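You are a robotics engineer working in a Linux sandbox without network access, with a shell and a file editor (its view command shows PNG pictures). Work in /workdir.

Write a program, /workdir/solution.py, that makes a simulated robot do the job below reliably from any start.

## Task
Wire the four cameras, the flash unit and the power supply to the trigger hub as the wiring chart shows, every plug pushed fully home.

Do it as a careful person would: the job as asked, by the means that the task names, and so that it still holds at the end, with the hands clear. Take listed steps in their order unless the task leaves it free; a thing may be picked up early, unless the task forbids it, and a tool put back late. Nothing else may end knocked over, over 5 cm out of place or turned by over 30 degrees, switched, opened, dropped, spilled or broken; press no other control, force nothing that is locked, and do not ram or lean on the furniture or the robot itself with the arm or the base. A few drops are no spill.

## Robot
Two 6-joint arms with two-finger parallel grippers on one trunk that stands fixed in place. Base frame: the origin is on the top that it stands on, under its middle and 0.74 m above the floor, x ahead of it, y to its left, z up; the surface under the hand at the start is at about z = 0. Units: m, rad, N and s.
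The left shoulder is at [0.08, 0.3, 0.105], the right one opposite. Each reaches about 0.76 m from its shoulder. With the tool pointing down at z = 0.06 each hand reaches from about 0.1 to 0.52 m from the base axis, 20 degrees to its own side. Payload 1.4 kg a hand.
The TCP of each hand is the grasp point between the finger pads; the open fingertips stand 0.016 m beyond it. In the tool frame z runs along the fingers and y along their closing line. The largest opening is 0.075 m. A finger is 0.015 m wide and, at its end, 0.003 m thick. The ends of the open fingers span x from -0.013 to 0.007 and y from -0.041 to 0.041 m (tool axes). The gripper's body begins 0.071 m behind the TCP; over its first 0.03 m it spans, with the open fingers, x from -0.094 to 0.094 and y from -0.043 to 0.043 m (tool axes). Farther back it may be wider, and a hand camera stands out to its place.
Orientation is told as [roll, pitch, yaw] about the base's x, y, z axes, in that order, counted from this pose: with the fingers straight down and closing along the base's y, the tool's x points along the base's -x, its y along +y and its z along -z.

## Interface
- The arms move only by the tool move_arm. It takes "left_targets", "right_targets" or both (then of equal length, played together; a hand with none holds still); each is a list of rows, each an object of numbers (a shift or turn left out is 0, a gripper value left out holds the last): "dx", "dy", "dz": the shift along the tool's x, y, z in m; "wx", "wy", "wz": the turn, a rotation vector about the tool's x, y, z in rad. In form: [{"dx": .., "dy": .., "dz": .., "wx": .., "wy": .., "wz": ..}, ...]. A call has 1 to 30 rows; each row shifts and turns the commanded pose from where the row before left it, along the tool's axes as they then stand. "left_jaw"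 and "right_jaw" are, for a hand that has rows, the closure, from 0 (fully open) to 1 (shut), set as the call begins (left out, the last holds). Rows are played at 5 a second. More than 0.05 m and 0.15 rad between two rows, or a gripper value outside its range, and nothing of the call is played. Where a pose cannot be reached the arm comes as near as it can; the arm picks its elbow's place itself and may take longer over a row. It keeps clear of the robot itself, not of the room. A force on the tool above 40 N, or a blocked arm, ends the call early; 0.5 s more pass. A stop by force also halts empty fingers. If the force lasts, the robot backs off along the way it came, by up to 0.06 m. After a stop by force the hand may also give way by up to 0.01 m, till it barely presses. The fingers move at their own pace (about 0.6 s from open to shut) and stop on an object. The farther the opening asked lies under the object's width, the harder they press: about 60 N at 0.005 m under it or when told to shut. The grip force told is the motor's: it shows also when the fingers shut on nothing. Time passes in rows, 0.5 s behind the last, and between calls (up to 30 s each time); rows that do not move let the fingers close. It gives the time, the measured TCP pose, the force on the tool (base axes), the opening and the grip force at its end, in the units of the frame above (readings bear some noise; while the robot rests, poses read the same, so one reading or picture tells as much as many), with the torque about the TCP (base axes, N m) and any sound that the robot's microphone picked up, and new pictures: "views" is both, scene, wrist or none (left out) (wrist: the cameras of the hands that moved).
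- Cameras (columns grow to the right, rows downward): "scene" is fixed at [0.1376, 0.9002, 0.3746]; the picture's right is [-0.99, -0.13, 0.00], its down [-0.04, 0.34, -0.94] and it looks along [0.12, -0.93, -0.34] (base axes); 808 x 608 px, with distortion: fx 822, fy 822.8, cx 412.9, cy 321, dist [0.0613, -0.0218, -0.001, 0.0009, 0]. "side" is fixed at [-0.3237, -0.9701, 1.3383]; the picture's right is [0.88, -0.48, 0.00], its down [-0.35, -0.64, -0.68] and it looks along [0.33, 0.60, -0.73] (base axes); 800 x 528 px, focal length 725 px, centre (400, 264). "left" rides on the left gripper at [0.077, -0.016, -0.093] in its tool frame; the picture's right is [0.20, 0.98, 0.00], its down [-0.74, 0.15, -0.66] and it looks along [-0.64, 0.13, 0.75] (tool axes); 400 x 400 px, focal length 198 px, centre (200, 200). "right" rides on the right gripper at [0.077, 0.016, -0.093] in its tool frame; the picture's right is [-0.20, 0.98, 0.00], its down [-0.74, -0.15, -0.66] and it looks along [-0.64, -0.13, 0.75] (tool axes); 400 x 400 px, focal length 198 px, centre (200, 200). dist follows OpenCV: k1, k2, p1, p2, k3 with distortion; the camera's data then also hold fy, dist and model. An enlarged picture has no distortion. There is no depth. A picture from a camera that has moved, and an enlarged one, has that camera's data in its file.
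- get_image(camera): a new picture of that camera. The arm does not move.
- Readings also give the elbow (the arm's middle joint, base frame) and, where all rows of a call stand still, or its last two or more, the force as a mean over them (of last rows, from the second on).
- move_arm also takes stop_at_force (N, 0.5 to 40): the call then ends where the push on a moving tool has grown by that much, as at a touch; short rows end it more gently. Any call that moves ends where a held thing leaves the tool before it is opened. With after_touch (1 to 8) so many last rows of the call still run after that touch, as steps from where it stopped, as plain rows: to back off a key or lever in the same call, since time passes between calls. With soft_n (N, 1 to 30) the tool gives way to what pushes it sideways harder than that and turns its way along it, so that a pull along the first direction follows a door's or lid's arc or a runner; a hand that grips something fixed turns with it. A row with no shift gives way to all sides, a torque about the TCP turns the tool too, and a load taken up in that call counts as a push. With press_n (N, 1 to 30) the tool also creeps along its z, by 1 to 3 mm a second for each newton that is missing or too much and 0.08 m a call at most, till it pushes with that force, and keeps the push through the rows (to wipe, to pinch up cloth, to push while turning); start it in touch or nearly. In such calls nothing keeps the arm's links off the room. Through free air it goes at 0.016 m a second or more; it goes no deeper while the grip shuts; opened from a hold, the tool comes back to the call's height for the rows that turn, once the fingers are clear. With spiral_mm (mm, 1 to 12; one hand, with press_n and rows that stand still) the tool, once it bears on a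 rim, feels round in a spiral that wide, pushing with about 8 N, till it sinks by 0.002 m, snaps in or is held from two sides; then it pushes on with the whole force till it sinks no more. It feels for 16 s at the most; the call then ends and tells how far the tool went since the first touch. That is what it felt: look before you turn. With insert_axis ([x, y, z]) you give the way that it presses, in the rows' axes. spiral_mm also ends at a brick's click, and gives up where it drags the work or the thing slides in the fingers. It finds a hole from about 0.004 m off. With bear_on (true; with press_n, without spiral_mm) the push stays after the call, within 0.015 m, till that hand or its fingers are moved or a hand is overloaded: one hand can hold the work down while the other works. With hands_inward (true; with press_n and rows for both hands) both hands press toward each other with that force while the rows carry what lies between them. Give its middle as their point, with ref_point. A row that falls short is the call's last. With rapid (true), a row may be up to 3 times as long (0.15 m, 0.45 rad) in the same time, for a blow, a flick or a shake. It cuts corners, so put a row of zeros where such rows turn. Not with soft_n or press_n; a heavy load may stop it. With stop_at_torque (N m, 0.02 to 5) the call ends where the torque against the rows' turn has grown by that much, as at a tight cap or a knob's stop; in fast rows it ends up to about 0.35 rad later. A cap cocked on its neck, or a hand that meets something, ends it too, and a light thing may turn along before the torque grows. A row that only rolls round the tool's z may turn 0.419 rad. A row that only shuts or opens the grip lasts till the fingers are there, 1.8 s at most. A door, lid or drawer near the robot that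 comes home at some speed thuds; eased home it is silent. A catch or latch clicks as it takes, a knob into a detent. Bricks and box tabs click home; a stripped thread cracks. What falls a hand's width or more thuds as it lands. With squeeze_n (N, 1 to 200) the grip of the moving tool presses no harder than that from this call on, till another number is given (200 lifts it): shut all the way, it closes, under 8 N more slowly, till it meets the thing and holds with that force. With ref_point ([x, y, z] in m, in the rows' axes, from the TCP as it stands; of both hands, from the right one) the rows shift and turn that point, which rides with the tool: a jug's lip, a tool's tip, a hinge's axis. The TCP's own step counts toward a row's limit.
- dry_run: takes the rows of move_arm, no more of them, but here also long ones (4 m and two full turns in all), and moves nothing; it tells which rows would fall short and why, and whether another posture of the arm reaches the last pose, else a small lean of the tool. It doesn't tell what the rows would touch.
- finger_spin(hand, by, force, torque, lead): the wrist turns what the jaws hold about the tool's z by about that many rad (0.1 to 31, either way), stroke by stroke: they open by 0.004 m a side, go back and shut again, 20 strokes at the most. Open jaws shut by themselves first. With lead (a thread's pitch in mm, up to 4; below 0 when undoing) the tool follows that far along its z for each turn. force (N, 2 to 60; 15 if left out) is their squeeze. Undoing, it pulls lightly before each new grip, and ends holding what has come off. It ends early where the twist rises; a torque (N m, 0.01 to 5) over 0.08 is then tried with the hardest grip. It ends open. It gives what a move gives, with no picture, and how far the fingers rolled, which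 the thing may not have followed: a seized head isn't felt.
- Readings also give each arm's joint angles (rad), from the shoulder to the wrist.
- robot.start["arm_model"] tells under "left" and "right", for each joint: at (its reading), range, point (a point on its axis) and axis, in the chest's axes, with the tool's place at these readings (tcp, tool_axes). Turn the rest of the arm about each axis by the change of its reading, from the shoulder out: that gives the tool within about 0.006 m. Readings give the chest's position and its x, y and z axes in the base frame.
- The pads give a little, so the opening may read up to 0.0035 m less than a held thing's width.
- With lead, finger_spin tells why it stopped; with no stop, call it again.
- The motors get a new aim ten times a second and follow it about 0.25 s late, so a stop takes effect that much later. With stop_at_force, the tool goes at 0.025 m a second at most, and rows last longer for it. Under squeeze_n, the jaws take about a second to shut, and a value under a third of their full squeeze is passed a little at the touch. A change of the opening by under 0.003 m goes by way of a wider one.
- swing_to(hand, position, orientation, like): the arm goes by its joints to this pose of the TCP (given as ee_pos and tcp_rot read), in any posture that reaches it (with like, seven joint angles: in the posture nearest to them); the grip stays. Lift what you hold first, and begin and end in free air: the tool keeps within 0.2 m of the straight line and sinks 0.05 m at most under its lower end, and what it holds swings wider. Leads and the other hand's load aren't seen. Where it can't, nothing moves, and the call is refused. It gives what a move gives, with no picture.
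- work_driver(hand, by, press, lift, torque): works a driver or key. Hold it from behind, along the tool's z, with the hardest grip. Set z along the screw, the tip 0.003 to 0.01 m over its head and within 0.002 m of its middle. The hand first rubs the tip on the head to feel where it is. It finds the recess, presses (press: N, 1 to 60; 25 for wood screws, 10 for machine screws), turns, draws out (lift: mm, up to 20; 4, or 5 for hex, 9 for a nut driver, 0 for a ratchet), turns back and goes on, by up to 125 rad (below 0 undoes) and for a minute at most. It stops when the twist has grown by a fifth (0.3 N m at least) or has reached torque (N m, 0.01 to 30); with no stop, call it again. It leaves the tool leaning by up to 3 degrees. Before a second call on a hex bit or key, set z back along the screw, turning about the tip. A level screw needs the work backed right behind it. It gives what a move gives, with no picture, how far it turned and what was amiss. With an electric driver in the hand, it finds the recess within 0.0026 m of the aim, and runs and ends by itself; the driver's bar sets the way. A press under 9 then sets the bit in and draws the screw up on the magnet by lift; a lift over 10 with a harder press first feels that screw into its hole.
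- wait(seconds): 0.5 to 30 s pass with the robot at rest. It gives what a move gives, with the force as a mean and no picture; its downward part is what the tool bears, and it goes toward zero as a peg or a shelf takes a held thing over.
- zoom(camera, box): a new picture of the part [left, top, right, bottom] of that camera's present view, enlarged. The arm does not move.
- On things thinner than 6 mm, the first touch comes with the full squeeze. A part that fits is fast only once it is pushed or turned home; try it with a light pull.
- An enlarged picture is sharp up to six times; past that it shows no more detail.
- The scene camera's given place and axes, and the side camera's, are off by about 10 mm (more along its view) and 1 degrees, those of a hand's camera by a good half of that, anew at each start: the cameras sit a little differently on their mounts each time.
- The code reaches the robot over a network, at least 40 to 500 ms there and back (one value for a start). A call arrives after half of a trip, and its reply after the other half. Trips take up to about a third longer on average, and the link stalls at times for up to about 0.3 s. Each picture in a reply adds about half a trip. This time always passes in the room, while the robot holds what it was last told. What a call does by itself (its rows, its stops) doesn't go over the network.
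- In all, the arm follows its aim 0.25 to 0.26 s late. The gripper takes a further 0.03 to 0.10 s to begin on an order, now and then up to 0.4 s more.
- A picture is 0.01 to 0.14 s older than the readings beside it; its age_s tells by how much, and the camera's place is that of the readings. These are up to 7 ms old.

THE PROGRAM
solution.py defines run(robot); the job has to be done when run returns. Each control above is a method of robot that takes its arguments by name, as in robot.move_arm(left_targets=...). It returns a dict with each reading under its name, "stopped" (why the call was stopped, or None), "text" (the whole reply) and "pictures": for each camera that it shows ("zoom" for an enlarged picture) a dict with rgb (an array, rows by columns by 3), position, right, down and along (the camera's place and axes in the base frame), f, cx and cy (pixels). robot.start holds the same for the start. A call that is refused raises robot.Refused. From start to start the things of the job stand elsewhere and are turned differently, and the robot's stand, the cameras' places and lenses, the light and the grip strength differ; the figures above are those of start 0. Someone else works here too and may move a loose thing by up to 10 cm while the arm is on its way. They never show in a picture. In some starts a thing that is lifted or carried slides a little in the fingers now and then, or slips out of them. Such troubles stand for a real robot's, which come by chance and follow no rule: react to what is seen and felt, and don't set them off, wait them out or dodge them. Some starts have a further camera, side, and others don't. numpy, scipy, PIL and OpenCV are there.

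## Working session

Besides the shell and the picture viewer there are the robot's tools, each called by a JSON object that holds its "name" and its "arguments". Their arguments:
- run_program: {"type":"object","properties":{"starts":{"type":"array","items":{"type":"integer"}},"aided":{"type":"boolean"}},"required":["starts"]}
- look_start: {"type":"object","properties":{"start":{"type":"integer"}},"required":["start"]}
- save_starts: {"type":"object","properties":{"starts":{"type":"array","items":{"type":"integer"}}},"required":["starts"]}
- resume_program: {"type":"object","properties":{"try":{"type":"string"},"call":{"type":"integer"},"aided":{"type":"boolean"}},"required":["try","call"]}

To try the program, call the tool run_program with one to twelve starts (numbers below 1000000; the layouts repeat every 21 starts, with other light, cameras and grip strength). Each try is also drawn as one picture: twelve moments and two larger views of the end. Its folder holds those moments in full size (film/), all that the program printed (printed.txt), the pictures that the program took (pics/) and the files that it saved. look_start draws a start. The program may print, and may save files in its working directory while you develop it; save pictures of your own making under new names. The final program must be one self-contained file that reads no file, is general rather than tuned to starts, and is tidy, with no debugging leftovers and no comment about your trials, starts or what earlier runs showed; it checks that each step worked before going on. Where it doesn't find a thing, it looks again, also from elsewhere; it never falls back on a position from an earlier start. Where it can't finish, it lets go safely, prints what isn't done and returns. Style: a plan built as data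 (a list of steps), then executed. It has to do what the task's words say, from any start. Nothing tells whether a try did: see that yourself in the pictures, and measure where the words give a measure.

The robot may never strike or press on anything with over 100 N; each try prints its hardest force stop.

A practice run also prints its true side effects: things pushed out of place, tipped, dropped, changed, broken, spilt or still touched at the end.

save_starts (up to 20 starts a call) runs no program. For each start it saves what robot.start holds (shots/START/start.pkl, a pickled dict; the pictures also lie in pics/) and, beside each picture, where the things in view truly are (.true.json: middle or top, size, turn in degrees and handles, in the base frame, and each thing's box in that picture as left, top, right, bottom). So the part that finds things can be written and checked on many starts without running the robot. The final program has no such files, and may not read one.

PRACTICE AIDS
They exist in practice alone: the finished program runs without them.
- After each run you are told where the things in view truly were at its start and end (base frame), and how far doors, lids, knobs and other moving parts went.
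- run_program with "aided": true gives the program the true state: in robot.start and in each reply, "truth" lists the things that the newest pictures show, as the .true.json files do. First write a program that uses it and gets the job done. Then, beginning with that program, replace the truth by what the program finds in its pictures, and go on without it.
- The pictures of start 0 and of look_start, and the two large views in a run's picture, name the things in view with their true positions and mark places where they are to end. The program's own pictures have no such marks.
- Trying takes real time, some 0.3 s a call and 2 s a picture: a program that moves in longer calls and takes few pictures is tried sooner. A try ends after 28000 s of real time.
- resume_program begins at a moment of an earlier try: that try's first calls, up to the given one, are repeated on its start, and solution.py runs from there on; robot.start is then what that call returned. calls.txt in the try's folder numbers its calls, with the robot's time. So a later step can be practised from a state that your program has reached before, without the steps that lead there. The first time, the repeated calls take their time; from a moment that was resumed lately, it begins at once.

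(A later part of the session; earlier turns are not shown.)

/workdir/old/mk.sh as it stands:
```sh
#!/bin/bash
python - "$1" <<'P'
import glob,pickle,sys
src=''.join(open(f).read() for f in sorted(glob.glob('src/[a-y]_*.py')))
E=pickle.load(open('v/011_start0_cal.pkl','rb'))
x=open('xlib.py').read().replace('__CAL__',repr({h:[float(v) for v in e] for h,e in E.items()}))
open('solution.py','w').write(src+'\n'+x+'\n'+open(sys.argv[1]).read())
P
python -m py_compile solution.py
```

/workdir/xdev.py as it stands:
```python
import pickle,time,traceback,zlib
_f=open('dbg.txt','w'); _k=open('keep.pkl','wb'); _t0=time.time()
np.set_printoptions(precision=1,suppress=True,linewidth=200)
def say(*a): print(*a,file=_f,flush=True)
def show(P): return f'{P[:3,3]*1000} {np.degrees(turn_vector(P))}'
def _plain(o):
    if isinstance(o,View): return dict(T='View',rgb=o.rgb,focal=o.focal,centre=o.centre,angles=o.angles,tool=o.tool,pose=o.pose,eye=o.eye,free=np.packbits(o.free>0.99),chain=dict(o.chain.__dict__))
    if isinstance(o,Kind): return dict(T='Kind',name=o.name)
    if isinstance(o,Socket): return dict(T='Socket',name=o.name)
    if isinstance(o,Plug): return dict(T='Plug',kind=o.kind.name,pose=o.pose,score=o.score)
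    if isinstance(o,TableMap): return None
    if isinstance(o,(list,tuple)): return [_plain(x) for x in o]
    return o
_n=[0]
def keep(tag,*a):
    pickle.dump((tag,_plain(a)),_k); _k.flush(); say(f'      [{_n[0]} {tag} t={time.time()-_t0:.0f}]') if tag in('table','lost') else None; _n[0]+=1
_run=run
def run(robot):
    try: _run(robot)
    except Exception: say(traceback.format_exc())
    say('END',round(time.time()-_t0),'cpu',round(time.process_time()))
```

```bash
cd /workdir && ls && wc -l src/*.py && cat mk.sh sm.sh && ls runs | tail -12
```

```text
__pycache__
ba0.py
ba1.py
ba2.py
chk.py
dev.py
e1.py
e2.py
e3.py
e4.py
kin.py
lib0.py
lib1.py
mk.sh
mont.py
old
ortho.py
pics
runs
shots
sm.sh
solution.py
src
start0
t1.py
t10.py
t11.py
t2.py
t3.py
t4.py
t5.py
t6.py
t7.py
t8.py
t9.py
u1.py
u10.py
u11.py
u12.py
u13.py
u14.py
u15.py
u16.py
u2.py
u3.py
u4.py
u5.py
u6.py
u7.py
u8.py
u9.py
v
x1.py
x2.py
x3.py
x4.py
x5.py
x6.py
x7.py
x8.py
xdev.py
xlib.py
  211 src/a_geometry.py
  133 src/b_hand.py
  156 src/c_calib.py
  179 src/d_row.py
  127 src/e_table.py
   75 src/f_plug.py
  225 src/g_work.py
  310 src/h_job.py
 1416 total
#!/bin/bash
cd /workdir
if [ "$1" = final ]; then cat src/[a-y]_*.py | grep -v '#DBG$' > solution.py; else cat src/[a-y]_*.py xdev.py $1 > solution.py; fi
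python -m py_compile solution.py
#!/bin/bash
for d in runs/$1_start*; do echo "== $d"; grep -E "^PLACE|HOME|TROUBLE|Error|Trouble|END|stopped|RELAY|NOT" $d/dbg.txt | cut -c1-110 | awk '/HOME/{printf " -> %s\n",$NF; o=0; next} {if(o)printf "\n"; printf "%s",$0; o=1} END{print ""}'; done
026_start16
026_start18
026_start2
026_start4
026_start7
026_start8
027_start0
027_start1
027_start2
028_start0
028_start1
028_start2
```

```bash
cd /workdir && cat src/a_geometry.py src/b_hand.py
```

```text
"""Wire the cameras, the flash unit and the power supply to the trigger hub.

The hands' cameras are first calibrated against what they see. From then on all poses are given
in the row's frame: x into the devices' front faces, y to the left from the hub's middle, z up
from the table.
"""
import itertools
from dataclasses import dataclass

import cv2
import numpy as np
from numpy.lib.stride_tricks import sliding_window_view
from scipy import ndimage
from scipy.spatial.transform import Rotation

MM = 0.001
AHEAD, LEFT, UP = np.eye(3)
FINGERS_DOWN = np.diag([-1.0, 1.0, -1.0])


class Trouble(Exception):
    """A step did not go as planned."""


# ---------------------------------------------------------------- geometry

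def turn(vector):
    return cv2.Rodrigues(np.asarray(vector, float).reshape(3, 1))[0]


def turn_vector(matrix):
    return Rotation.from_matrix(matrix[:3, :3]).as_rotvec()


def frame(position=(0, 0, 0), rotation=np.eye(3)):
    pose = np.eye(4)
    pose[:3, :3], pose[:3, 3] = rotation, position
    return pose


def nudge(step):
    """The frame of a shift and a rotation vector, given as six numbers."""
    return frame(step[:3], turn(step[3:]))


def inverse(pose):
    return frame(-pose[:3, :3].T @ pose[:3, 3], pose[:3, :3].T)


def apply(pose, points):
    return np.asarray(points) @ pose[:3, :3].T + pose[:3, 3]


def shifted(pose, shift):
    return frame(pose[:3, 3] + shift, pose[:3, :3])


def difference(goal, pose):
    """Shift and rotation vector that take pose to goal."""
    return np.r_[goal[:3, 3] - pose[:3, 3], turn_vector(goal[:3, :3] @ pose[:3, :3].T)]


def tool_pose(position, roll_pitch_yaw):
    return frame(position, Rotation.from_euler("xyz", roll_pitch_yaw).as_matrix() @ FINGERS_DOWN)


def picture_pose(picture):
    axes = np.array([picture["right"], picture["down"], picture["along"]]).T
    return frame(picture["position"], Rotation.from_matrix(axes).as_matrix())


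def unit(vectors):
    return vectors / np.maximum(np.linalg.norm(vectors, axis=-1, keepdims=True), 1e-12)


def wrap(angle):
    return (angle + np.pi) % (2 * np.pi) - np.pi


def heading(pose):
    return np.arctan2(pose[1, 0], pose[0, 0])


def grid(origin, down, across):
    """Points origin + d + a, with a row for each d in down and a column for each a in across."""
    return origin + np.asarray(down)[:, None] + np.asarray(across)[None]


def peak(values):
    return np.unravel_index(np.argmax(values), values.shape)


# ---------------------------------------------------------------- an arm's model

SAG = np.array([0.0, 3.3, 0.9, 6.7, 10.9, 7.6]) * 1e-3  # rad a link yields for each N m
HAND_WEIGHT, HAND_CENTRE = 10.0, np.array([0.01, 0.0, -0.12])


class Chain:
    """An arm's joints, and what calibration has found out about them and the hand's camera."""

    def __init__(self, start, name):
        model = start["arm_model"][name]
        chest = frame(start["chest position"], np.array(start["chest axes"]).T)
        self.moving = [i for i, (low, high) in enumerate(model["range"]) if high > low]
        self.home = np.array(model["at"])[self.moving]
        self.limits = np.array(model["range"])[self.moving]
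        self.points = apply(chest, np.array(model["point"])[self.moving])
        self.axes = unit(np.array(model["axis"])[self.moving] @ chest[:3, :3].T)
        self.twists = np.zeros((6, 4, 4))
        self.twists[:, :3, :3] = np.cross(np.eye(3), self.axes[:, None])
        self.twists[:, :3, 3] = np.cross(self.points, self.axes)
        tool_axes = Rotation.from_matrix(np.array(model["tool_axes"]).T).as_matrix()
        self.tool = chest @ frame(model["tcp"], tool_axes)
        self.lens = (inverse(tool_pose(start[name + "_ee_pos"], start[name + "_tcp_rot"]))
                     @ picture_pose(start["pictures"][name]))
        self.world = np.eye(4)
        self.errors = np.zeros(15)  # joint offsets, the camera's shift and turn, the arm's shift

    @property
    def mount(self):
        """The camera's frame in the tool's."""
        return self.lens @ nudge(self.errors[6:12])

    @property
    def base(self):
        return self.world @ frame(self.errors[12:])

    def forward(self, angles):
        """The tool's pose as the robot would read it, and its Jacobian; also for many postures."""
        turned = (angles - self.home)[..., None, None]
        steps = (np.eye(4) + np.sin(turned) * self.twists
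                 + (1 - np.cos(turned)) * (self.twists @ self.twists))
        for joint in range(1, 6):
            steps[..., joint, :, :] = steps[..., joint - 1, :, :] @ steps[..., joint, :, :]
        pose = steps[..., 5, :, :] @ self.tool
        axes = (steps[..., :3, :3] @ self.axes[..., None])[..., 0]
        points = (steps[..., :3, :3] @ self.points[..., None])[..., 0] + steps[..., :3, 3]
        columns = np.concatenate([np.cross(axes, pose[..., None, :3, 3] - points), axes], axis=-1)
        return pose, np.swapaxes(columns, -1, -2)

    def solve(self, goal, angles):
        """Joint angles for a pose as it would be read, starting from the given ones."""
        for _ in range(30):
            pose, jacobian = self.forward(angles)
            error = difference(goal, pose)
            if np.abs(error).max() < 1e-6:
                break
            step = np.linalg.solve(jacobian.T @ jacobian + 1e-6 * np.eye(6), jacobian.T @ error)
            angles = angles + step * min(1.0, 0.3 / np.abs(step).max())
        return angles

    def margin(self, angles):
        """How far the nearest joint is from an end of its range."""
        return min((angles - self.limits[:, 0]).min(), (self.limits[:, 1] - angles).min())

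    def torques(self, angles, force, point):
        """The joint torques of a force that acts at a point of the tool."""
        pose, jacobian = self.forward(angles)
        moment = np.cross(pose[..., :3, :3] @ point, force)
        wrench = np.concatenate(np.broadcast_arrays(force, moment), axis=-1)
        return np.sum(jacobian * wrench[..., None], axis=-2)

    def bend(self, angles):
        """By how much the links stand off the joints' readings."""
        return self.errors[:6] + SAG * self.torques(angles, -HAND_WEIGHT * UP, HAND_CENTRE)

    def true_pose(self, angles):
        return self.base @ self.forward(angles + self.bend(angles))[0]

    def true_angles(self, goal, angles):
        """The joint readings, near the given ones, at which the tool truly stands at goal."""
        links = self.solve(inverse(self.base) @ goal, angles + self.errors[:6])
        return links - self.bend(links - self.bend(links))


class View:
    """A picture of a hand's camera, with the arm's state when it was taken."""

    def __init__(self, picture, chain, angles):
        self.rgb = np.ascontiguousarray(picture["rgb"])
        self.focal = picture["f"]
        self.centre = np.array([picture["cx"], picture["cy"]]) - 0.5
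        self.chain, self.angles = chain, angles
        self.free = np.ones(self.rgb.shape[:2], np.float32)  # 0 where the gripper is in the way
        self.locate()

    def locate(self):
        self.tool = self.chain.true_pose(self.angles)
        self.pose = self.tool @ self.chain.mount
        self.eye = self.pose[:3, 3]

    def pixels(self, local):
        """Where points given in the camera's axes show."""
        return local[..., :2] / np.maximum(local[..., 2:], 1e-3) * self.focal + self.centre

    def project(self, points):
        return self.pixels(apply(inverse(self.pose), points))

    def directions(self, pixels):
        """Unit rays through pixels, in the camera's axes."""
        flat = (np.asarray(pixels, float) - self.centre) / self.focal
        return unit(np.concatenate([flat, np.ones_like(flat[..., :1])], axis=-1))

    def unwarp(self, points):
        """The colours at a grid of points in space, and where they can be seen."""
        pixels = self.project(points).astype(np.float32)
        return (cv2.remap(self.rgb, pixels, None, cv2.INTER_LINEAR).astype(np.float32),
                cv2.remap(self.free, pixels, None, cv2.INTER_LINEAR) > 0.99)


# ---------------------------------------------------------------- moving a hand

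ROW_KEYS = ("dx", "dy", "dz", "wx", "wy", "wz")
FULL_OPENING = 0.075
JOINT_STIFFNESS = np.array([80.0, 80.0, 80.0, 10.0, 10.0, 10.0])  # N m / rad
SHIVERS = np.array(list(itertools.product((1, -1), repeat=6))) * (0.013, 0.027, 0.025, 0.025, 0.023, 0.014)
FADING = np.linspace(1, 0.25, 12)


class Hand:
    """One arm, commanded in true poses."""

    def __init__(self, robot, name):
        self.robot, self.name = robot, name
        self.side = 1 if name == "left" else -1
        self.chain = Chain(robot.start, name)
        self.read(robot.start)
        self.aim = self.angles
        self.snapped = False

    def read(self, reply):
        reading = tool_pose(reply[self.name + "_ee_pos"], reply[self.name + "_tcp_rot"])
        rough = np.array(reply[self.name + "_joint angles"])[self.chain.moving]
        self.angles = self.chain.solve(reading, rough)
        self.force = np.array(reply[self.name + "_wrist_force"])
        self.opening = reply[self.name + "_grip_width"]

    @property
    def pose(self):
        return self.chain.true_pose(self.angles)

    def angles_at(self, goal):
        return self.chain.true_angles(goal, self.angles)

    def route(self, goals, step=0.035, angles=None):
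        """Joint angles along straight lines through the goals, or None if they are out of reach."""
        angles = self.aim if angles is None else angles
        here, way = self.chain.true_pose(angles), []
        for goal in goals:
            change = difference(goal, here)
            count = int(max(np.linalg.norm(change[:3]) / step, np.linalg.norm(change[3:]) / 0.12)) + 1
            for part in np.arange(1, count + 1) / count:
                pose = frame(here[:3, 3] + part * change[:3], turn(part * change[3:]) @ here[:3, :3])
                angles = self.chain.true_angles(pose, angles)
                missed = np.abs(difference(pose, self.chain.true_pose(angles))).max() > 3e-4
                if missed or self.chain.margin(angles) < 0.02:
                    return None
                way.append(angles)
            here = goal
        return way

    def rows(self, way):
        poses = self.chain.forward(np.array([self.aim, *way]))[0]
        steps = [inverse(a) @ b for a, b in zip(poses, poses[1:])]
        return [dict(zip(ROW_KEYS, map(float, [*step[:3, 3], *turn_vector(step)]))) for step in steps]

    def can_reach(self, goals):
        way = self.route(goals, step=0.06)
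        if way is None:
            return False
        way = way[::-(len(way) // 30 + 1)][::-1]
        reply = self.robot.dry_run(**{self.name + "_targets": self.rows(way)})
        return "fall short" not in reply["text"]

    def play(self, way, opening=None):
        """Send joint angles as rows."""
        options = {} if opening is None else {self.name + "_jaw": 1 - opening / FULL_OPENING}
        for first in range(0, len(way), 30):
            part = way[first:first + 30]
            reply = self.robot.move_arm(**{self.name + "_targets": self.rows(part)}, **options)
            self.read(reply)
            self.snapped |= "snap" in reply["text"]
            self.aim = part[-1]
            if reply["stopped"] or "out of reach" in reply["text"]:
                self.aim = self.angles
                raise Trouble(f"the {self.name} arm stopped: {reply['stopped'] or 'out of reach'}")

    def plan(self, goals, step=0.035):
        way = self.route(goals, step)
        if way is None:
            raise Trouble(f"a pose is out of the {self.name} arm's reach")
        return way

    def move(self, *goals, step=0.035, opening=None):
        self.play(self.plan(goals, step), opening)

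    def shiver(self, way, point=np.zeros(3), fading=FADING):
        """The way with a shiver of the joints, which frees them from friction and fades at its end.

        The joints swing so that a given point of the tool stays nearly still.
        """
        moves = SHIVERS @ self.chain.torques(way[-1], np.eye(3), point).T
        swing = SHIVERS[np.linalg.norm(moves, axis=1).argmin()]
        centres = list(way[:-1]) + [way[-1]] * len(fading)
        sizes = np.r_[np.full(len(way) - 1, fading[0]), fading]
        return [centre + swing * size * (-1) ** i for i, (centre, size) in enumerate(zip(centres, sizes))] + way[-1:]

    def settle(self, *goals, step=0.035, opening=None):
        """Move through the goals and come to rest at the last one, in free air."""
        way = self.plan(goals, step)
        self.play(way + self.shiver(way[-1:]), opening)
        off = np.linalg.norm(self.chain.true_pose(self.aim)[:3, 3] - self.pose[:3, 3])
        self.aim = self.aim + np.clip(off / 0.003, 0.35, 0.9) * (self.angles - self.aim)

    def ramp(self, aim, hold=2):
        count = int(np.abs(aim - self.aim).max() / 0.05) + 1
        self.play(list(np.linspace(self.aim, aim, count + 1)[1:]) + [aim] * hold)

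    def grip(self, opening):
        self.play([self.aim] * 7, opening)

    def lean(self, force, point):
        """The change of aim with which the soft joints put a force on a point of the tool."""
        force = self.chain.base[:3, :3].T @ force
        return self.chain.torques(self.angles + self.chain.errors[:6], force, point) / JOINT_STIFFNESS

    def view(self, box=None):
        """A picture of the hand's camera, or an enlarged part of it."""
        if box is None:
            picture = self.robot.get_image(camera=self.name)["pictures"][self.name]
        else:
            picture = self.robot.zoom(camera=self.name, box=[int(v) for v in box])["pictures"]["zoom"]
        return View(picture, self.chain, self.angles)

    def close_up(self, point, half):
        """An enlarged picture of a point's surroundings."""
        lens = self.robot.start["pictures"][self.name]
        local = apply(inverse(self.pose @ self.chain.mount), point)
        middle = np.round(local[:2] / local[2] * lens["f"] + (lens["cx"], lens["cy"]))
        middle = np.clip(middle, half, len(lens["rgb"]) - half)
        return self.view([*(middle - half), *(middle + half)])
```

```bash
cd /workdir && cat src/g_work.py
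```

```text
# ---------------------------------------------------------------- handling a plug

TRAVEL_HEIGHT, CARRY_HEIGHT, AISLE = 0.11, 0.085, -0.05
FINGER_ROOM = 12 * MM  # by how much the fingers open wider than a plug
LIGHT_PUSH = 4
FLEX = 0.28 * MM  # what the arm yields for each newton of push, unseen by its readings
SEARCH = [(0, 0), (0, 0), (0, -1.5), (0, 1.5), (1.5, 0), (-1.5, 0), (0, 0), (1.6, 1.6), (-1.6, -1.6),
          (-1.6, 1.6), (1.6, -1.6), (0, 3), (0, -3), (3, 0), (-3, 0)]  # mm left and up
FIXTURES = [((0, ROW_ENDS[0], -1), (0.09, ROW_ENDS[1], 0.085)),
            ((-0.002, ROW_ENDS[0], -1), (0.09, FLASH.y + 0.035, 0.13)),
            ((CHART_DEPTH - 0.03, -0.26, -1), (0.3, 0.26, 0.4))]


@dataclass(frozen=True)
class Grasp:
    """A way to hold a plug. The fingers lean forward, which keeps them off the devices."""
    pitch: float
    back: float  # how far behind the body's front the fingers' near corners take hold
    yaw: float = 0.0

    def tool(self, kind):
        """The tool's frame in the plug's."""
        corner = (-self.back, 0, -kind.height / 2 + 1.2 * MM)
        return tool_pose(corner, (0, self.pitch, self.yaw)) @ frame(-FINGERTIP)


PLUGGING_GRASPS = [Grasp(-0.5, 0.026), Grasp(-0.42, 0.026)]
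MOVING_GRASPS = [Grasp(-0.5, 0.026), Grasp(-0.25, 0.022), Grasp(0, 0.02), Grasp(0, 0.008, np.pi),
                 Grasp(-0.4, 0.003, np.pi), Grasp(-0.5, 0.05), Grasp(-0.5, 0.062), Grasp(-0.25, 0.062)]


def clearance(tool, opening, filled):
    """How far the gripper stays from the devices and the plugs that are in."""
    sections = finger_sections(opening)
    fingers = np.linspace(sections[:, :-1], sections[:, 1:], 8).reshape(-1, 3)
    body = list(itertools.product(np.linspace(-0.094, 0.094, 9), np.linspace(-0.043, 0.043, 5), [-0.071]))
    points = apply(tool, np.r_[fingers, body])
    boxes = FIXTURES + [(s.place - (0.045, 0.009, 0.007), s.place + (0, 0.009, 0.007)) for s in filled]
    return min(np.maximum(low - points, points - high).max(axis=1).min() for low, high in boxes)


def room_to_take(kind, pose, filled, grasp=PLUGGING_GRASPS[0]):
    return clearance(pose @ grasp.tool(kind), kind.width + FINGER_ROOM, filled)


def above(pose, height):
    return shifted(pose, max(height - pose[2, 3], 0) * UP)


def path(start, goal, height):
    """Poses that lead up, along in front of the devices, and down to the goal."""
    ends = above(start, height), above(goal, height)
    aisle = [shifted(end, min(AISLE - end[0, 3], 0) * AHEAD) for end in ends]
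    return [ends[0], *aisle, ends[1], goal]


def level(pose):
    return frame(pose[:3, 3], turn(heading(pose) * UP))


class Worker:
    """A hand that takes plugs from the table and pushes them home."""

    def __init__(self, hand):
        self.hand = hand
        self.busy = False  # whether the hand has gone for a plug and is not yet back
        self.kind = None
        self.held = None  # the held plug's frame in the tool's
        self.depth = 0.0  # the x at which this hand has felt the devices' faces

    def look(self, point, half=42):
        return mask_fingers(self.hand.close_up(point, half), self.hand.opening)

    # ------------------------------------------------------------ taking

    def find_below(self, plug):
        """The pose of a plug that should lie under the hand."""
        view, middle = self.look(plug.middle, 50), plug.middle[:2]
        found = TableMap([view], middle - 0.045, middle + 0.045, 0.8 * MM, 0.007).plugs(plug.kind, 0.45)
        near = [other for other in found if np.linalg.norm(other.middle - plug.middle) < 0.015
                and abs(wrap(heading(other.pose) - heading(plug.pose))) < 0.5]
        if not near:
            keep('lost', view, plug.kind, plug.pose)  #DBG
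            raise Trouble("the plug is no longer where it was seen")
        pose, fit = fit_plug([view], plug.kind, near[0].pose, (0.003, 0.003, 0.0015, 0.1, 0.04, 0.1))
        say('   hover', show(inverse(plug.pose) @ pose), 'z', round(pose[2, 3] * 1000, 1), round(fit, 2), round(near[0].score, 2)); keep('hover', view, plug.kind, pose)  #DBG
        return pose

    def take(self, plug, grasp):
        """Close the fingers on a loose plug."""
        hand, kind, tool = self.hand, plug.kind, grasp.tool(plug.kind)
        hover, self.busy = shifted(plug.pose @ tool, 0.03 * UP), True
        hand.settle(*path(hand.pose, hover, TRAVEL_HEIGHT), opening=kind.width + FINGER_ROOM)
        pose = self.find_below(plug)
        for _ in range(3):
            hand.settle(level(pose) @ tool, step=0.015)
            view = self.look(apply(pose, -BODY / 2 * AHEAD))
            pose, fit = fit_plug([view], kind, pose, (0.002, 0.002, 0.0015, 0.1, 0.04, 0.06))
            off = (inverse(level(pose)) @ hand.pose @ inverse(tool))[:3, 3]
            say('   down', off * 1000, 'z', round(pose[2, 3] * 1000, 1), round(fit, 2), hand.force); keep('down', view, kind, pose)  #DBG
            if np.linalg.norm(off) < 0.0025:
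                break
        self.kind, self.held = kind, inverse(tool) @ frame(-off * (1, 0, 1))
        hand.grip(0)
        say('   closed', round(hand.opening * 1000, 1), hand.force)  #DBG
        if hand.opening < 0.002:
            raise Trouble("the fingers closed on nothing")

    def holds(self, width):
        return abs(self.hand.opening - width + 1.2 * MM) < 1.3 * MM

    def measure_held(self, view=None):
        """Find out how the plug sits in the fingers."""
        if not self.holds(self.kind.width):
            raise Trouble("the fingers do not hold the plug alone by its sides")
        view = view or self.look(apply(self.hand.pose @ self.held, -BODY / 2 * AHEAD))
        pose, fit = fit_plug([view], self.kind, view.tool @ self.held, (0.002, 0.0004, 0.002, 0.015, 0.05, 0.01))
        say('   held', show(inverse(view.tool @ self.held) @ pose), round(fit, 2)); keep('held', view, self.kind, pose)  #DBG
        self.held = inverse(view.tool) @ pose

    def carry(self, pose):
        """Bring the held plug to a pose."""
        self.hand.move(*path(self.hand.pose, pose @ inverse(self.held), CARRY_HEIGHT), step=0.025)

    def shift(self, pose):
        """Bring the held plug to a pose near by, just above the table."""
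        goal = pose @ inverse(self.held)
        self.hand.move(shifted(self.hand.pose, 0.015 * UP), shifted(goal, 0.015 * UP), goal, step=0.012)

    def lay_flat(self, side):
        """Tip a plug that stood on its narrow side so far that it falls flat when it is let go."""
        plug = self.hand.pose @ self.held
        self.hand.move(*(shifted(plug, height * UP) @ frame(rotation=turn(roll * side * AHEAD)) @ inverse(self.held)
                         for height, roll in ((0.03, 0), (0.03, 0.8), (0.02, 0.8))), step=0.012)

    def let_go(self):
        hand, self.held = self.hand, None
        hand.grip(min(hand.opening + FINGER_ROOM, 0.035))
        back = shifted(hand.pose, -0.03 * hand.pose[:3, 2])
        hand.move(back, above(back, TRAVEL_HEIGHT), step=0.02)

    # ------------------------------------------------------------ plugging in

    def tool_at(self, tip):
        """The tool's pose at which the held plug points straight at the row with its tip there."""
        return frame(tip - self.kind.tip * AHEAD) @ inverse(self.held)

    @property
    def tip(self):
        return apply(self.hand.pose @ self.held, self.kind.tip * AHEAD)

    def sight(self, socket):
        """Look at a socket over the held plug. Gives the eye's place and the ray, 1 long in x."""
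        hand, place = self.hand, socket.place + self.depth * AHEAD
        eye = (inverse(self.held) @ hand.chain.mount)[:3, 3] - self.kind.tip * AHEAD
        over = np.array([-0.010 - self.kind.tip, 0, 0.015]) - eye
        hand.settle(self.tool_at(place - eye - over * (0.012 - eye[0]) / over[0]), step=0.02)
        view = self.look(apply(hand.pose @ self.held, -0.004 * AHEAD), 36)
        self.measure_held(view)
        pitch = 0.1 * MM
        steps = np.arange(-140, 141) * pitch
        points = grid(socket.place, np.outer(steps, UP), np.outer(steps, LEFT))
        likeness, shown = socket_likeness(view, points, socket.kind, pitch)
        best = peak(likeness * np.exp(-np.sum((points - socket.place) ** 2, axis=2) / 0.009 ** 2))
        say('   socket', (points[best] - socket.place) * 1000, round(float(likeness[best]), 2), round(float(shown[best]), 2)); keep('socket', view, socket, points[best])  #DBG
        ray = (points[best] if likeness[best] > 0.3 else socket.place) - view.eye
        return view.eye, ray / ray[0]

    def line_up(self, tip):
        for _ in range(3):
            self.hand.settle(self.tool_at(tip), step=0.005)
            say('   line up', (self.tip - tip) * 1000)  #DBG
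            if np.linalg.norm((self.tip - tip)[1:]) < 1.0 * MM:
                break

    def push(self, place):
        """Push the plug at this place of the face. Tells whether it snapped home."""
        hand, point = self.hand, apply(self.held, self.kind.tip * AHEAD)
        self.line_up(place - 0.005 * AHEAD)
        newton = hand.lean(AHEAD, point)
        way = hand.plan([self.tool_at(place + 0.0015 * AHEAD)], step=0.0013)

        def press(force):
            """How deep the tip stands after a short push."""
            rise = np.linspace(LIGHT_PUSH, force, int((force - LIGHT_PUSH) / 3) + 2)
            hand.play([way[-1] + push * newton for push in (*rise, *rise[::-1])])
            say('     F', force, (self.tip - place) * 1000, hand.force, hand.snapped)  #DBG
            return self.tip[0] - LIGHT_PUSH * FLEX

        hand.snapped = False
        hand.play(hand.shiver(way + [way[-1] + push * newton for push in np.linspace(0.5, 2.5, 5)], point))
        say('   touch', (self.tip - place) * 1000, hand.force, hand.snapped)  #DBG
        touched = press(LIGHT_PUSH + 1)
        if press(13) < touched + 1.2 * MM and not hand.snapped:
            self.depth = touched
        else:
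            for force in (18, 22, 26):
                if not hand.snapped:
                    press(force)
        if hand.snapped:
            hand.ramp(hand.angles)
            say('     unloaded', (self.tip - place) * 1000, hand.force, hand.snapped)  #DBG
            return True
        for pull in (0, 4, 8):
            hand.ramp(way[0] - pull * newton)
            if self.tip[0] < self.depth - 0.001:
                break
        return False

    def plug_in(self, socket):
        self.measure_held()
        self.carry(frame(socket.place - (self.kind.tip + 0.03) * AHEAD))
        self.measure_held()
        for number, (left, up) in enumerate(SEARCH):
            if number % 3 == 0:
                eye, ray = self.sight(socket)
            if clearance(frame(socket.place) @ inverse(self.held), self.hand.opening, ()) < 0.002:
                raise Trouble("the plug sits too deep in the fingers")
            say('  try', number, left, up, 'depth', round(self.depth * 1000, 1))  #DBG
            if self.push(eye + ray * (self.depth - eye[0]) + (0, left * MM, up * MM)):
                say('  HOME', socket.name, 'after', number + 1)  #DBG
                return
        raise Trouble(f"the plug did not go into {socket.name}")
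```

```bash
cd /workdir && cat src/h_job.py
```

```text
# ---------------------------------------------------------------- the job

# Poses of the left hand in the base frame; the right hand's are their mirror images.
ROW_LOOKS = [((0.33, 0.34, 0.13), (0, -0.25, -0.35)), ((0.31, 0.26, 0.09), (0, -0.45, 0.25)),
             ((0.30, 0.20, 0.20), (0, -0.40, -0.45)), ((0.33, 0.14, 0.09), (0.2, -0.45, 0)),
             ((0.30, 0.06, 0.13), (-0.2, -0.3, 0.5)), ((0.32, 0.0, 0.09), (0, -0.45, -0.5))]
TABLE_LOOKS = [((0.28, 0.03, 0.13), (0, 0, -1.4)), ((0.28, 0.15, 0.15), (0, 0, -1.4)),
               ((0.28, 0.28, 0.15), (0, 0, -1.4)), ((0.28, 0.41, 0.15), (0, 0, -1.3))]
PARKED = ((0.30, 0.38, 0.15), (0, 0, -0.3))
OTHER_LOOKS = [(0, 0, 0), (0.04, 0.04, -0.01), (-0.02, -0.04, -0.02)]  # shifts for looking again
FINGER_BOX = (100, 80, 300, 280)
TABLE_AREA = ((-0.34, -0.58), (0.09, 0.58))


def station(hand, look, shift=0):
    """The true pose of a hand that is sent to a look."""
    position, angles = look
    mirror = np.array([1, hand.side, 1])
    pose = tool_pose((np.array(position) + shift) * mirror, np.array(angles) * mirror * hand.side)
    return hand.chain.true_pose(hand.chain.solve(pose, hand.chain.home))


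@dataclass(frozen=True)
class Wire:
    """A connection that the chart asks for."""
    name: str
    left: Socket
    right: Socket

    @property
    def kind(self):
        return self.left.kind

    @property
    def sockets(self):
        return self.left, self.right

    def covers(self, kind, pose):
        """How much its cable and plugs, once in, are in the way of taking a plug at this pose."""
        nearest = np.linalg.norm(self.course() - apply(pose, -BODY / 2 * AHEAD)[:2], axis=1).min()
        return np.exp(-(nearest / 0.03) ** 2) + 2 * (room_to_take(kind, pose, self.sockets) < 0.004)

    def course(self):
        """Points on which its cable will hang, seen from above."""
        half = (self.left.y - self.right.y) / 2
        straight = max(CABLE_LENGTH - np.pi * half, 0) / 2 + BODY + RELIEF
        turns = np.linspace(0, np.pi, 30)
        bow = np.c_[-straight - half * np.sin(turns), self.right.y + half + half * np.cos(turns)]
        legs = [(x, socket.y) for x in np.linspace(-straight, 0, 12) for socket in (self.left, self.right)]
        return np.r_[bow, legs]


def wire(name, *sockets):
    return Wire(name, *sorted(sockets, key=lambda socket: -socket.y))


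def pairings(items):
    """Every way to split an even number of items into pairs."""
    if not items:
        yield []
    for k in range(1, len(items)):
        for rest in pairings(items[1:k] + items[k + 1:]):
            yield [(items[0], items[k]), *rest]


def moved_by(plug, earlier):
    return np.linalg.norm(plug.middle - earlier.middle) + 0.02 * abs(wrap(heading(plug.pose) - heading(earlier.pose)))


class Job:
    def __init__(self, robot):
        self.hands = [Hand(robot, name) for name in ("left", "right")]
        self.workers = [Worker(hand) for hand in self.hands]
        self.gripper = {}  # for each hand, a full view in which its open gripper is marked
        self.wires, self.filled = [], set()
        self.table, self.leads, self.table_changed = None, [], True

    # ------------------------------------------------------------ looking

    def park(self, hand):
        hand.move(above(hand.pose, TRAVEL_HEIGHT), station(hand, PARKED), opening=FULL_OPENING)

    def survey(self, attempt):
        """Calibrate the hands, find the sockets and read the chart."""
        views, close, tips, table = [], [], {}, []
        for hand in self.hands:
            full, zoomed = [], []
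            hand.chain.world = np.eye(4)
            hand.move(station(hand, ((0.33, 0.3, 0.14), (0, 0, 0))), opening=FULL_OPENING)
            for look in ROW_LOOKS + TABLE_LOOKS:
                hand.settle(station(hand, look, OTHER_LOOKS[attempt]))
                full.append(hand.view())
                zoomed.append(hand.view(FINGER_BOX))
            self.park(hand)
            full[0].free = (~ndimage.binary_dilation(gripper_silhouette(full), iterations=3)).astype(np.float32)
            self.gripper[hand] = full[0]
            tips[hand.chain] = fingertip_rays(zoomed)
            close += zoomed[:len(ROW_LOOKS)]
            table += full[len(ROW_LOOKS):]
            views += [mask_gripper(view, full[0]) for view in full + zoomed[:len(ROW_LOOKS)]]
        keep('survey', views, list(tips.values()))  #DBG
        find_row(Calibration(views, tips), close)
        for view in self.gripper.values():
            mask_fingers(view, FULL_OPENING)
        sockets = camera_sockets(views)
        self.wires = [wire("the power supply", SUPPLY, HUB_POWER), wire("the flash unit", FLASH, HUB_FLASH)]
        self.wires += [wire(f"the {colour} camera", sockets[colour], port)
                       for colour, port in zip(chart_order(views), HUB_PORTS)]
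        self.read_table(table)
        self.wires = list(self.best_order(self.wires))

    def scan(self, attempt):
        """Look the table over again, unless nothing has been touched since the last time."""
        if not self.table_changed and not attempt:
            return
        views = []
        for hand in self.hands:
            looks = [station(hand, look, OTHER_LOOKS[attempt // 2 % 3]) for look in TABLE_LOOKS]
            if abs(hand.pose[1, 3]) > 0.25:
                looks.reverse()
            for look in looks:
                hand.play(hand.plan([above(hand.pose, TRAVEL_HEIGHT), look]), FULL_OPENING)
                views.append(mask_gripper(hand.view(), self.gripper[hand]))
            self.park(hand)
        self.read_table(views)

    def read_table(self, views):
        """Find the loose plugs, and which two belong to one lead."""
        self.table, leads = TableMap(views, *TABLE_AREA), []
        for kind in KINDS:
            loose = sum(socket.kind is kind and socket not in self.filled for socket in SOCKETS)
            plugs = self.table.plugs(kind)[:loose]
            if len(plugs) < loose:
                keep('table', views, self.table, plugs)  #DBG
                raise Trouble(f"a {kind.name} plug is not to be seen")
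            leads += self.pair_up(plugs)
        self.leads, self.table_changed = leads, False
        keep('table', views, self.table, [p for l in leads for p in l]); say('leads', [[(p.kind.name[0], *np.round(p.middle[:2] * 1000).astype(int).tolist(), round(np.degrees(heading(p.pose))), round(p.score, 2)) for p in l] for l in leads])  #DBG

    def pair_up(self, plugs):
        if len(plugs) <= 2:
            return [sorted(plugs, key=lambda plug: -plug.middle[1])] if plugs else []
        costs = np.array([self.table.follow(plug, plugs) for plug in plugs])
        costs = np.minimum((costs + costs.T) / 2, 25)
        earlier = [lead for lead in self.leads if len(lead) == 2 and lead[0].kind is plugs[0].kind]

        def cost(i, j):
            if j == len(plugs):
                return 0
            a, b = plugs[i], plugs[j]
            if not self.leads:
                beside = inverse(a.pose) @ b.pose
                return costs[i, j] + min(np.hypot(beside[0, 3], abs(beside[1, 3]) - 0.068) / 0.004, 8)
            return costs[i, j] + min([8] + [(min(moved_by(a, c), 0.03) + min(moved_by(b, d), 0.03)) / 0.0075
                                            for lead in earlier for c, d in (lead, lead[::-1])])

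        ranked = sorted(pairings(list(range(len(plugs) + len(plugs) % 2))), key=lambda pairs: sum(cost(*pair) for pair in pairs))
        say('  pairing', [round(sum(cost(*pair) for pair in pairs), 1) for pairs in ranked[:3]])  #DBG
        return [sorted([plugs[i] for i in pair if i < len(plugs)], key=lambda plug: -plug.middle[1]) for pair in ranked[0]]

    # ------------------------------------------------------------ choosing

    def best_order(self, wires, fixed=False):
        """The wires with a lead for each, so ordered that few loose plugs get covered by cables."""
        leads = [lead for lead in self.leads if len(lead) == 2]
        covers = np.array([[sum(wire.covers(plug.kind, plug.pose) for plug in lead) for lead in leads]
                           for wire in wires])
        drag = np.array([[((wire.left.y + wire.right.y - lead[0].middle[1] - lead[1].middle[1]) / 0.4) ** 2
                          if lead[0].kind is wire.kind else np.inf for lead in leads] for wire in wires])
        numbers = np.arange(len(wires))
        orders = np.array(list(itertools.permutations(numbers)))
        earlier, later = np.triu_indices(len(wires), 1)
        options = []
        for choice in orders[np.isfinite(drag[numbers, orders].sum(axis=1))]:
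            costs = covers[orders[:, earlier], choice[orders[:, later]]].sum(axis=1)[:1 if fixed else None]
            options.append((costs.min() + drag[numbers, choice].sum(), orders[costs.argmin()], choice))
        cost, order, choice = min(options, key=lambda option: option[0])
        say('order', round(cost, 2), [(wires[i].name, round(leads[choice[i]][0].middle[1] * 1000)) for i in order])  #DBG
        return {wires[i]: leads[choice[i]] for i in order}

    def next_ends(self, wire):
        """The plugs of a wire that are still loose, each with its socket, the better one to start with first."""
        empty = [socket for socket in wire.sockets if socket not in self.filled]
        if len(empty) == 1:
            return [(lead[0], empty[0]) for lead in self.leads if len(lead) == 1 and lead[0].kind is wire.kind]
        lead = self.best_order([other for other in self.wires if not self.filled & set(other.sockets)], True)[wire]

        def cost(end):
            plug, other, socket = lead[end], lead[1 - end], empty[end]
            outward = (socket.y - plug.middle[1]) * (1 - 2 * end)
            return (abs(outward - 0.06) + max(-outward, 0)
                    + 2 * (room_to_take(plug.kind, plug.pose, self.filled) < 0.002)
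                    + (room_to_take(other.kind, other.pose, {socket}) < 0.004))

        return [(lead[end], empty[end]) for end in sorted((0, 1), key=cost)]

    def way(self, plug, goals, grasps):
        """The first goal, hand and grasp with which the plug can be taken and brought there."""
        for goal, grasp in itertools.product(goals, grasps):
            if room_to_take(plug.kind, plug.pose, self.filled, grasp) < 0.002:
                continue
            middle = apply(inverse(self.hands[0].chain.world), (plug.middle + goal[:3, 3]) / 2)
            start, end = plug.pose @ grasp.tool(plug.kind), goal @ grasp.tool(plug.kind)
            for worker in sorted(self.workers, key=lambda worker: -worker.hand.side * middle[1]):
                if worker.hand.can_reach(path(worker.hand.pose, start, TRAVEL_HEIGHT) + path(start, end, CARRY_HEIGHT)):
                    return goal, worker, grasp
        return None

    def better_spots(self, plug):
        """Poses near a plug's from which it would be easy to take, the best first."""
        taken = ndimage.uniform_filter(sum(self.table.colour.values()), 25)
        hanging = [wire for wire in self.wires if self.filled >= set(wire.sockets)]
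        spots = []
        for x, y, angle in itertools.product(np.arange(-0.16, -0.05, 0.015), np.arange(-0.075, 0.08, 0.015),
                                             {0, np.clip(heading(plug.pose), -0.5, 0.5)}):
            middle = np.array([x, np.clip(plug.middle[1], -0.35, 0.35) + y, plug.middle[2]])
            pose = frame(middle, turn(angle * UP)) @ frame(BODY / 2 * AHEAD)
            distance = np.linalg.norm(middle - plug.middle)
            if distance > 0.02 and room_to_take(plug.kind, pose, self.filled) > 0.012:
                spots.append((distance / 0.05 + 3 * self.table.at(taken, middle[None])[0]
                              + 0.5 * abs(wrap(angle - heading(plug.pose)))
                              + sum(wire.covers(plug.kind, pose) for wire in hanging), pose))
        return [pose for _, pose in sorted(spots, key=lambda spot: spot[0])][:30:5]

    # ------------------------------------------------------------ doing

    def rearrange(self, plug):
        """Move a plug that cannot be plugged in from where it lies."""
        way = self.way(plug, self.better_spots(plug), MOVING_GRASPS)
        if way is None:
            raise Trouble("no hand can take the plug as it lies")
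        goal, worker, grasp = way
        say('RELAY', plug.kind.name, plug.middle * 1000, round(np.degrees(heading(plug.pose))), '->', show(goal), worker.hand.name, grasp.pitch, grasp.back, round(grasp.yaw))  #DBG
        worker.take(plug, grasp)
        worker.shift(goal)
        raise Trouble("the plug first had to be moved")

    def connect(self, attempt, wire, count):
        """Plug in an end of a wire, after which so many of its two are in."""
        if len(self.filled & set(wire.sockets)) >= count:
            return
        self.scan(attempt)
        ends = self.next_ends(wire)
        plug, socket = ends[attempt // 2 % len(ends)]
        way = self.way(plug, [frame(socket.place)], PLUGGING_GRASPS)
        if way is None:
            self.rearrange(plug)
        _, worker, grasp = way
        say('PLACE', plug.kind.name, plug.middle * 1000, round(np.degrees(heading(plug.pose))), '->', socket.name, worker.hand.name, grasp.pitch)  #DBG
        worker.take(plug, grasp)
        if plug.kind is DATA and worker.holds(DATA.height):
            worker.lay_flat((-1) ** attempt)
            raise Trouble("the plug stood on its narrow side")
        try:
            worker.plug_in(socket)
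        except Trouble:
            if worker.hand.pose[2, 3] > 0.03 and worker.hand.opening > 0.003:
                worker.carry(plug.pose)
            raise
        self.filled.add(socket)

    def clear_hands(self):
        """Let go of what is held and take both hands out of the way."""
        for worker in self.workers:
            for _ in range(3):
                try:
                    if worker.busy:
                        self.table_changed = True
                        worker.let_go()
                        self.park(worker.hand)
                        worker.busy = False
                    break
                except Trouble as trouble:
                    print(trouble)
                    say('TROUBLE clearing', trouble)  #DBG


@dataclass
class Step:
    text: str
    action: object
    arguments: tuple = ()
    attempts: int = 8


def execute(job, plan):
    """Do the steps in turn, each again till it has worked. Tells whether all did."""
    for number, step in enumerate(plan):
        for attempt in range(step.attempts):
            try:
                step.action(attempt, *step.arguments)
                break
            except Trouble as trouble:
                print(f"{step.text}: {trouble}")
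                say('TROUBLE', trouble)  #DBG
            finally:
                job.clear_hands()
        else:
            print("Not done:", "; ".join(left.text for left in plan[number:]))
            say('NOT DONE', len(job.filled))  #DBG
            return False
    return True


def run(robot):
    job = Job(robot)
    if execute(job, [Step("find the sockets, the chart and the leads, to wire the hub", job.survey, attempts=3)]):
        plan = [Step(f"plug in end {end} of the lead of {wire.name}", job.connect, (wire, end))
                for wire in job.wires for end in (1, 2)]
        execute(job, plan)
```

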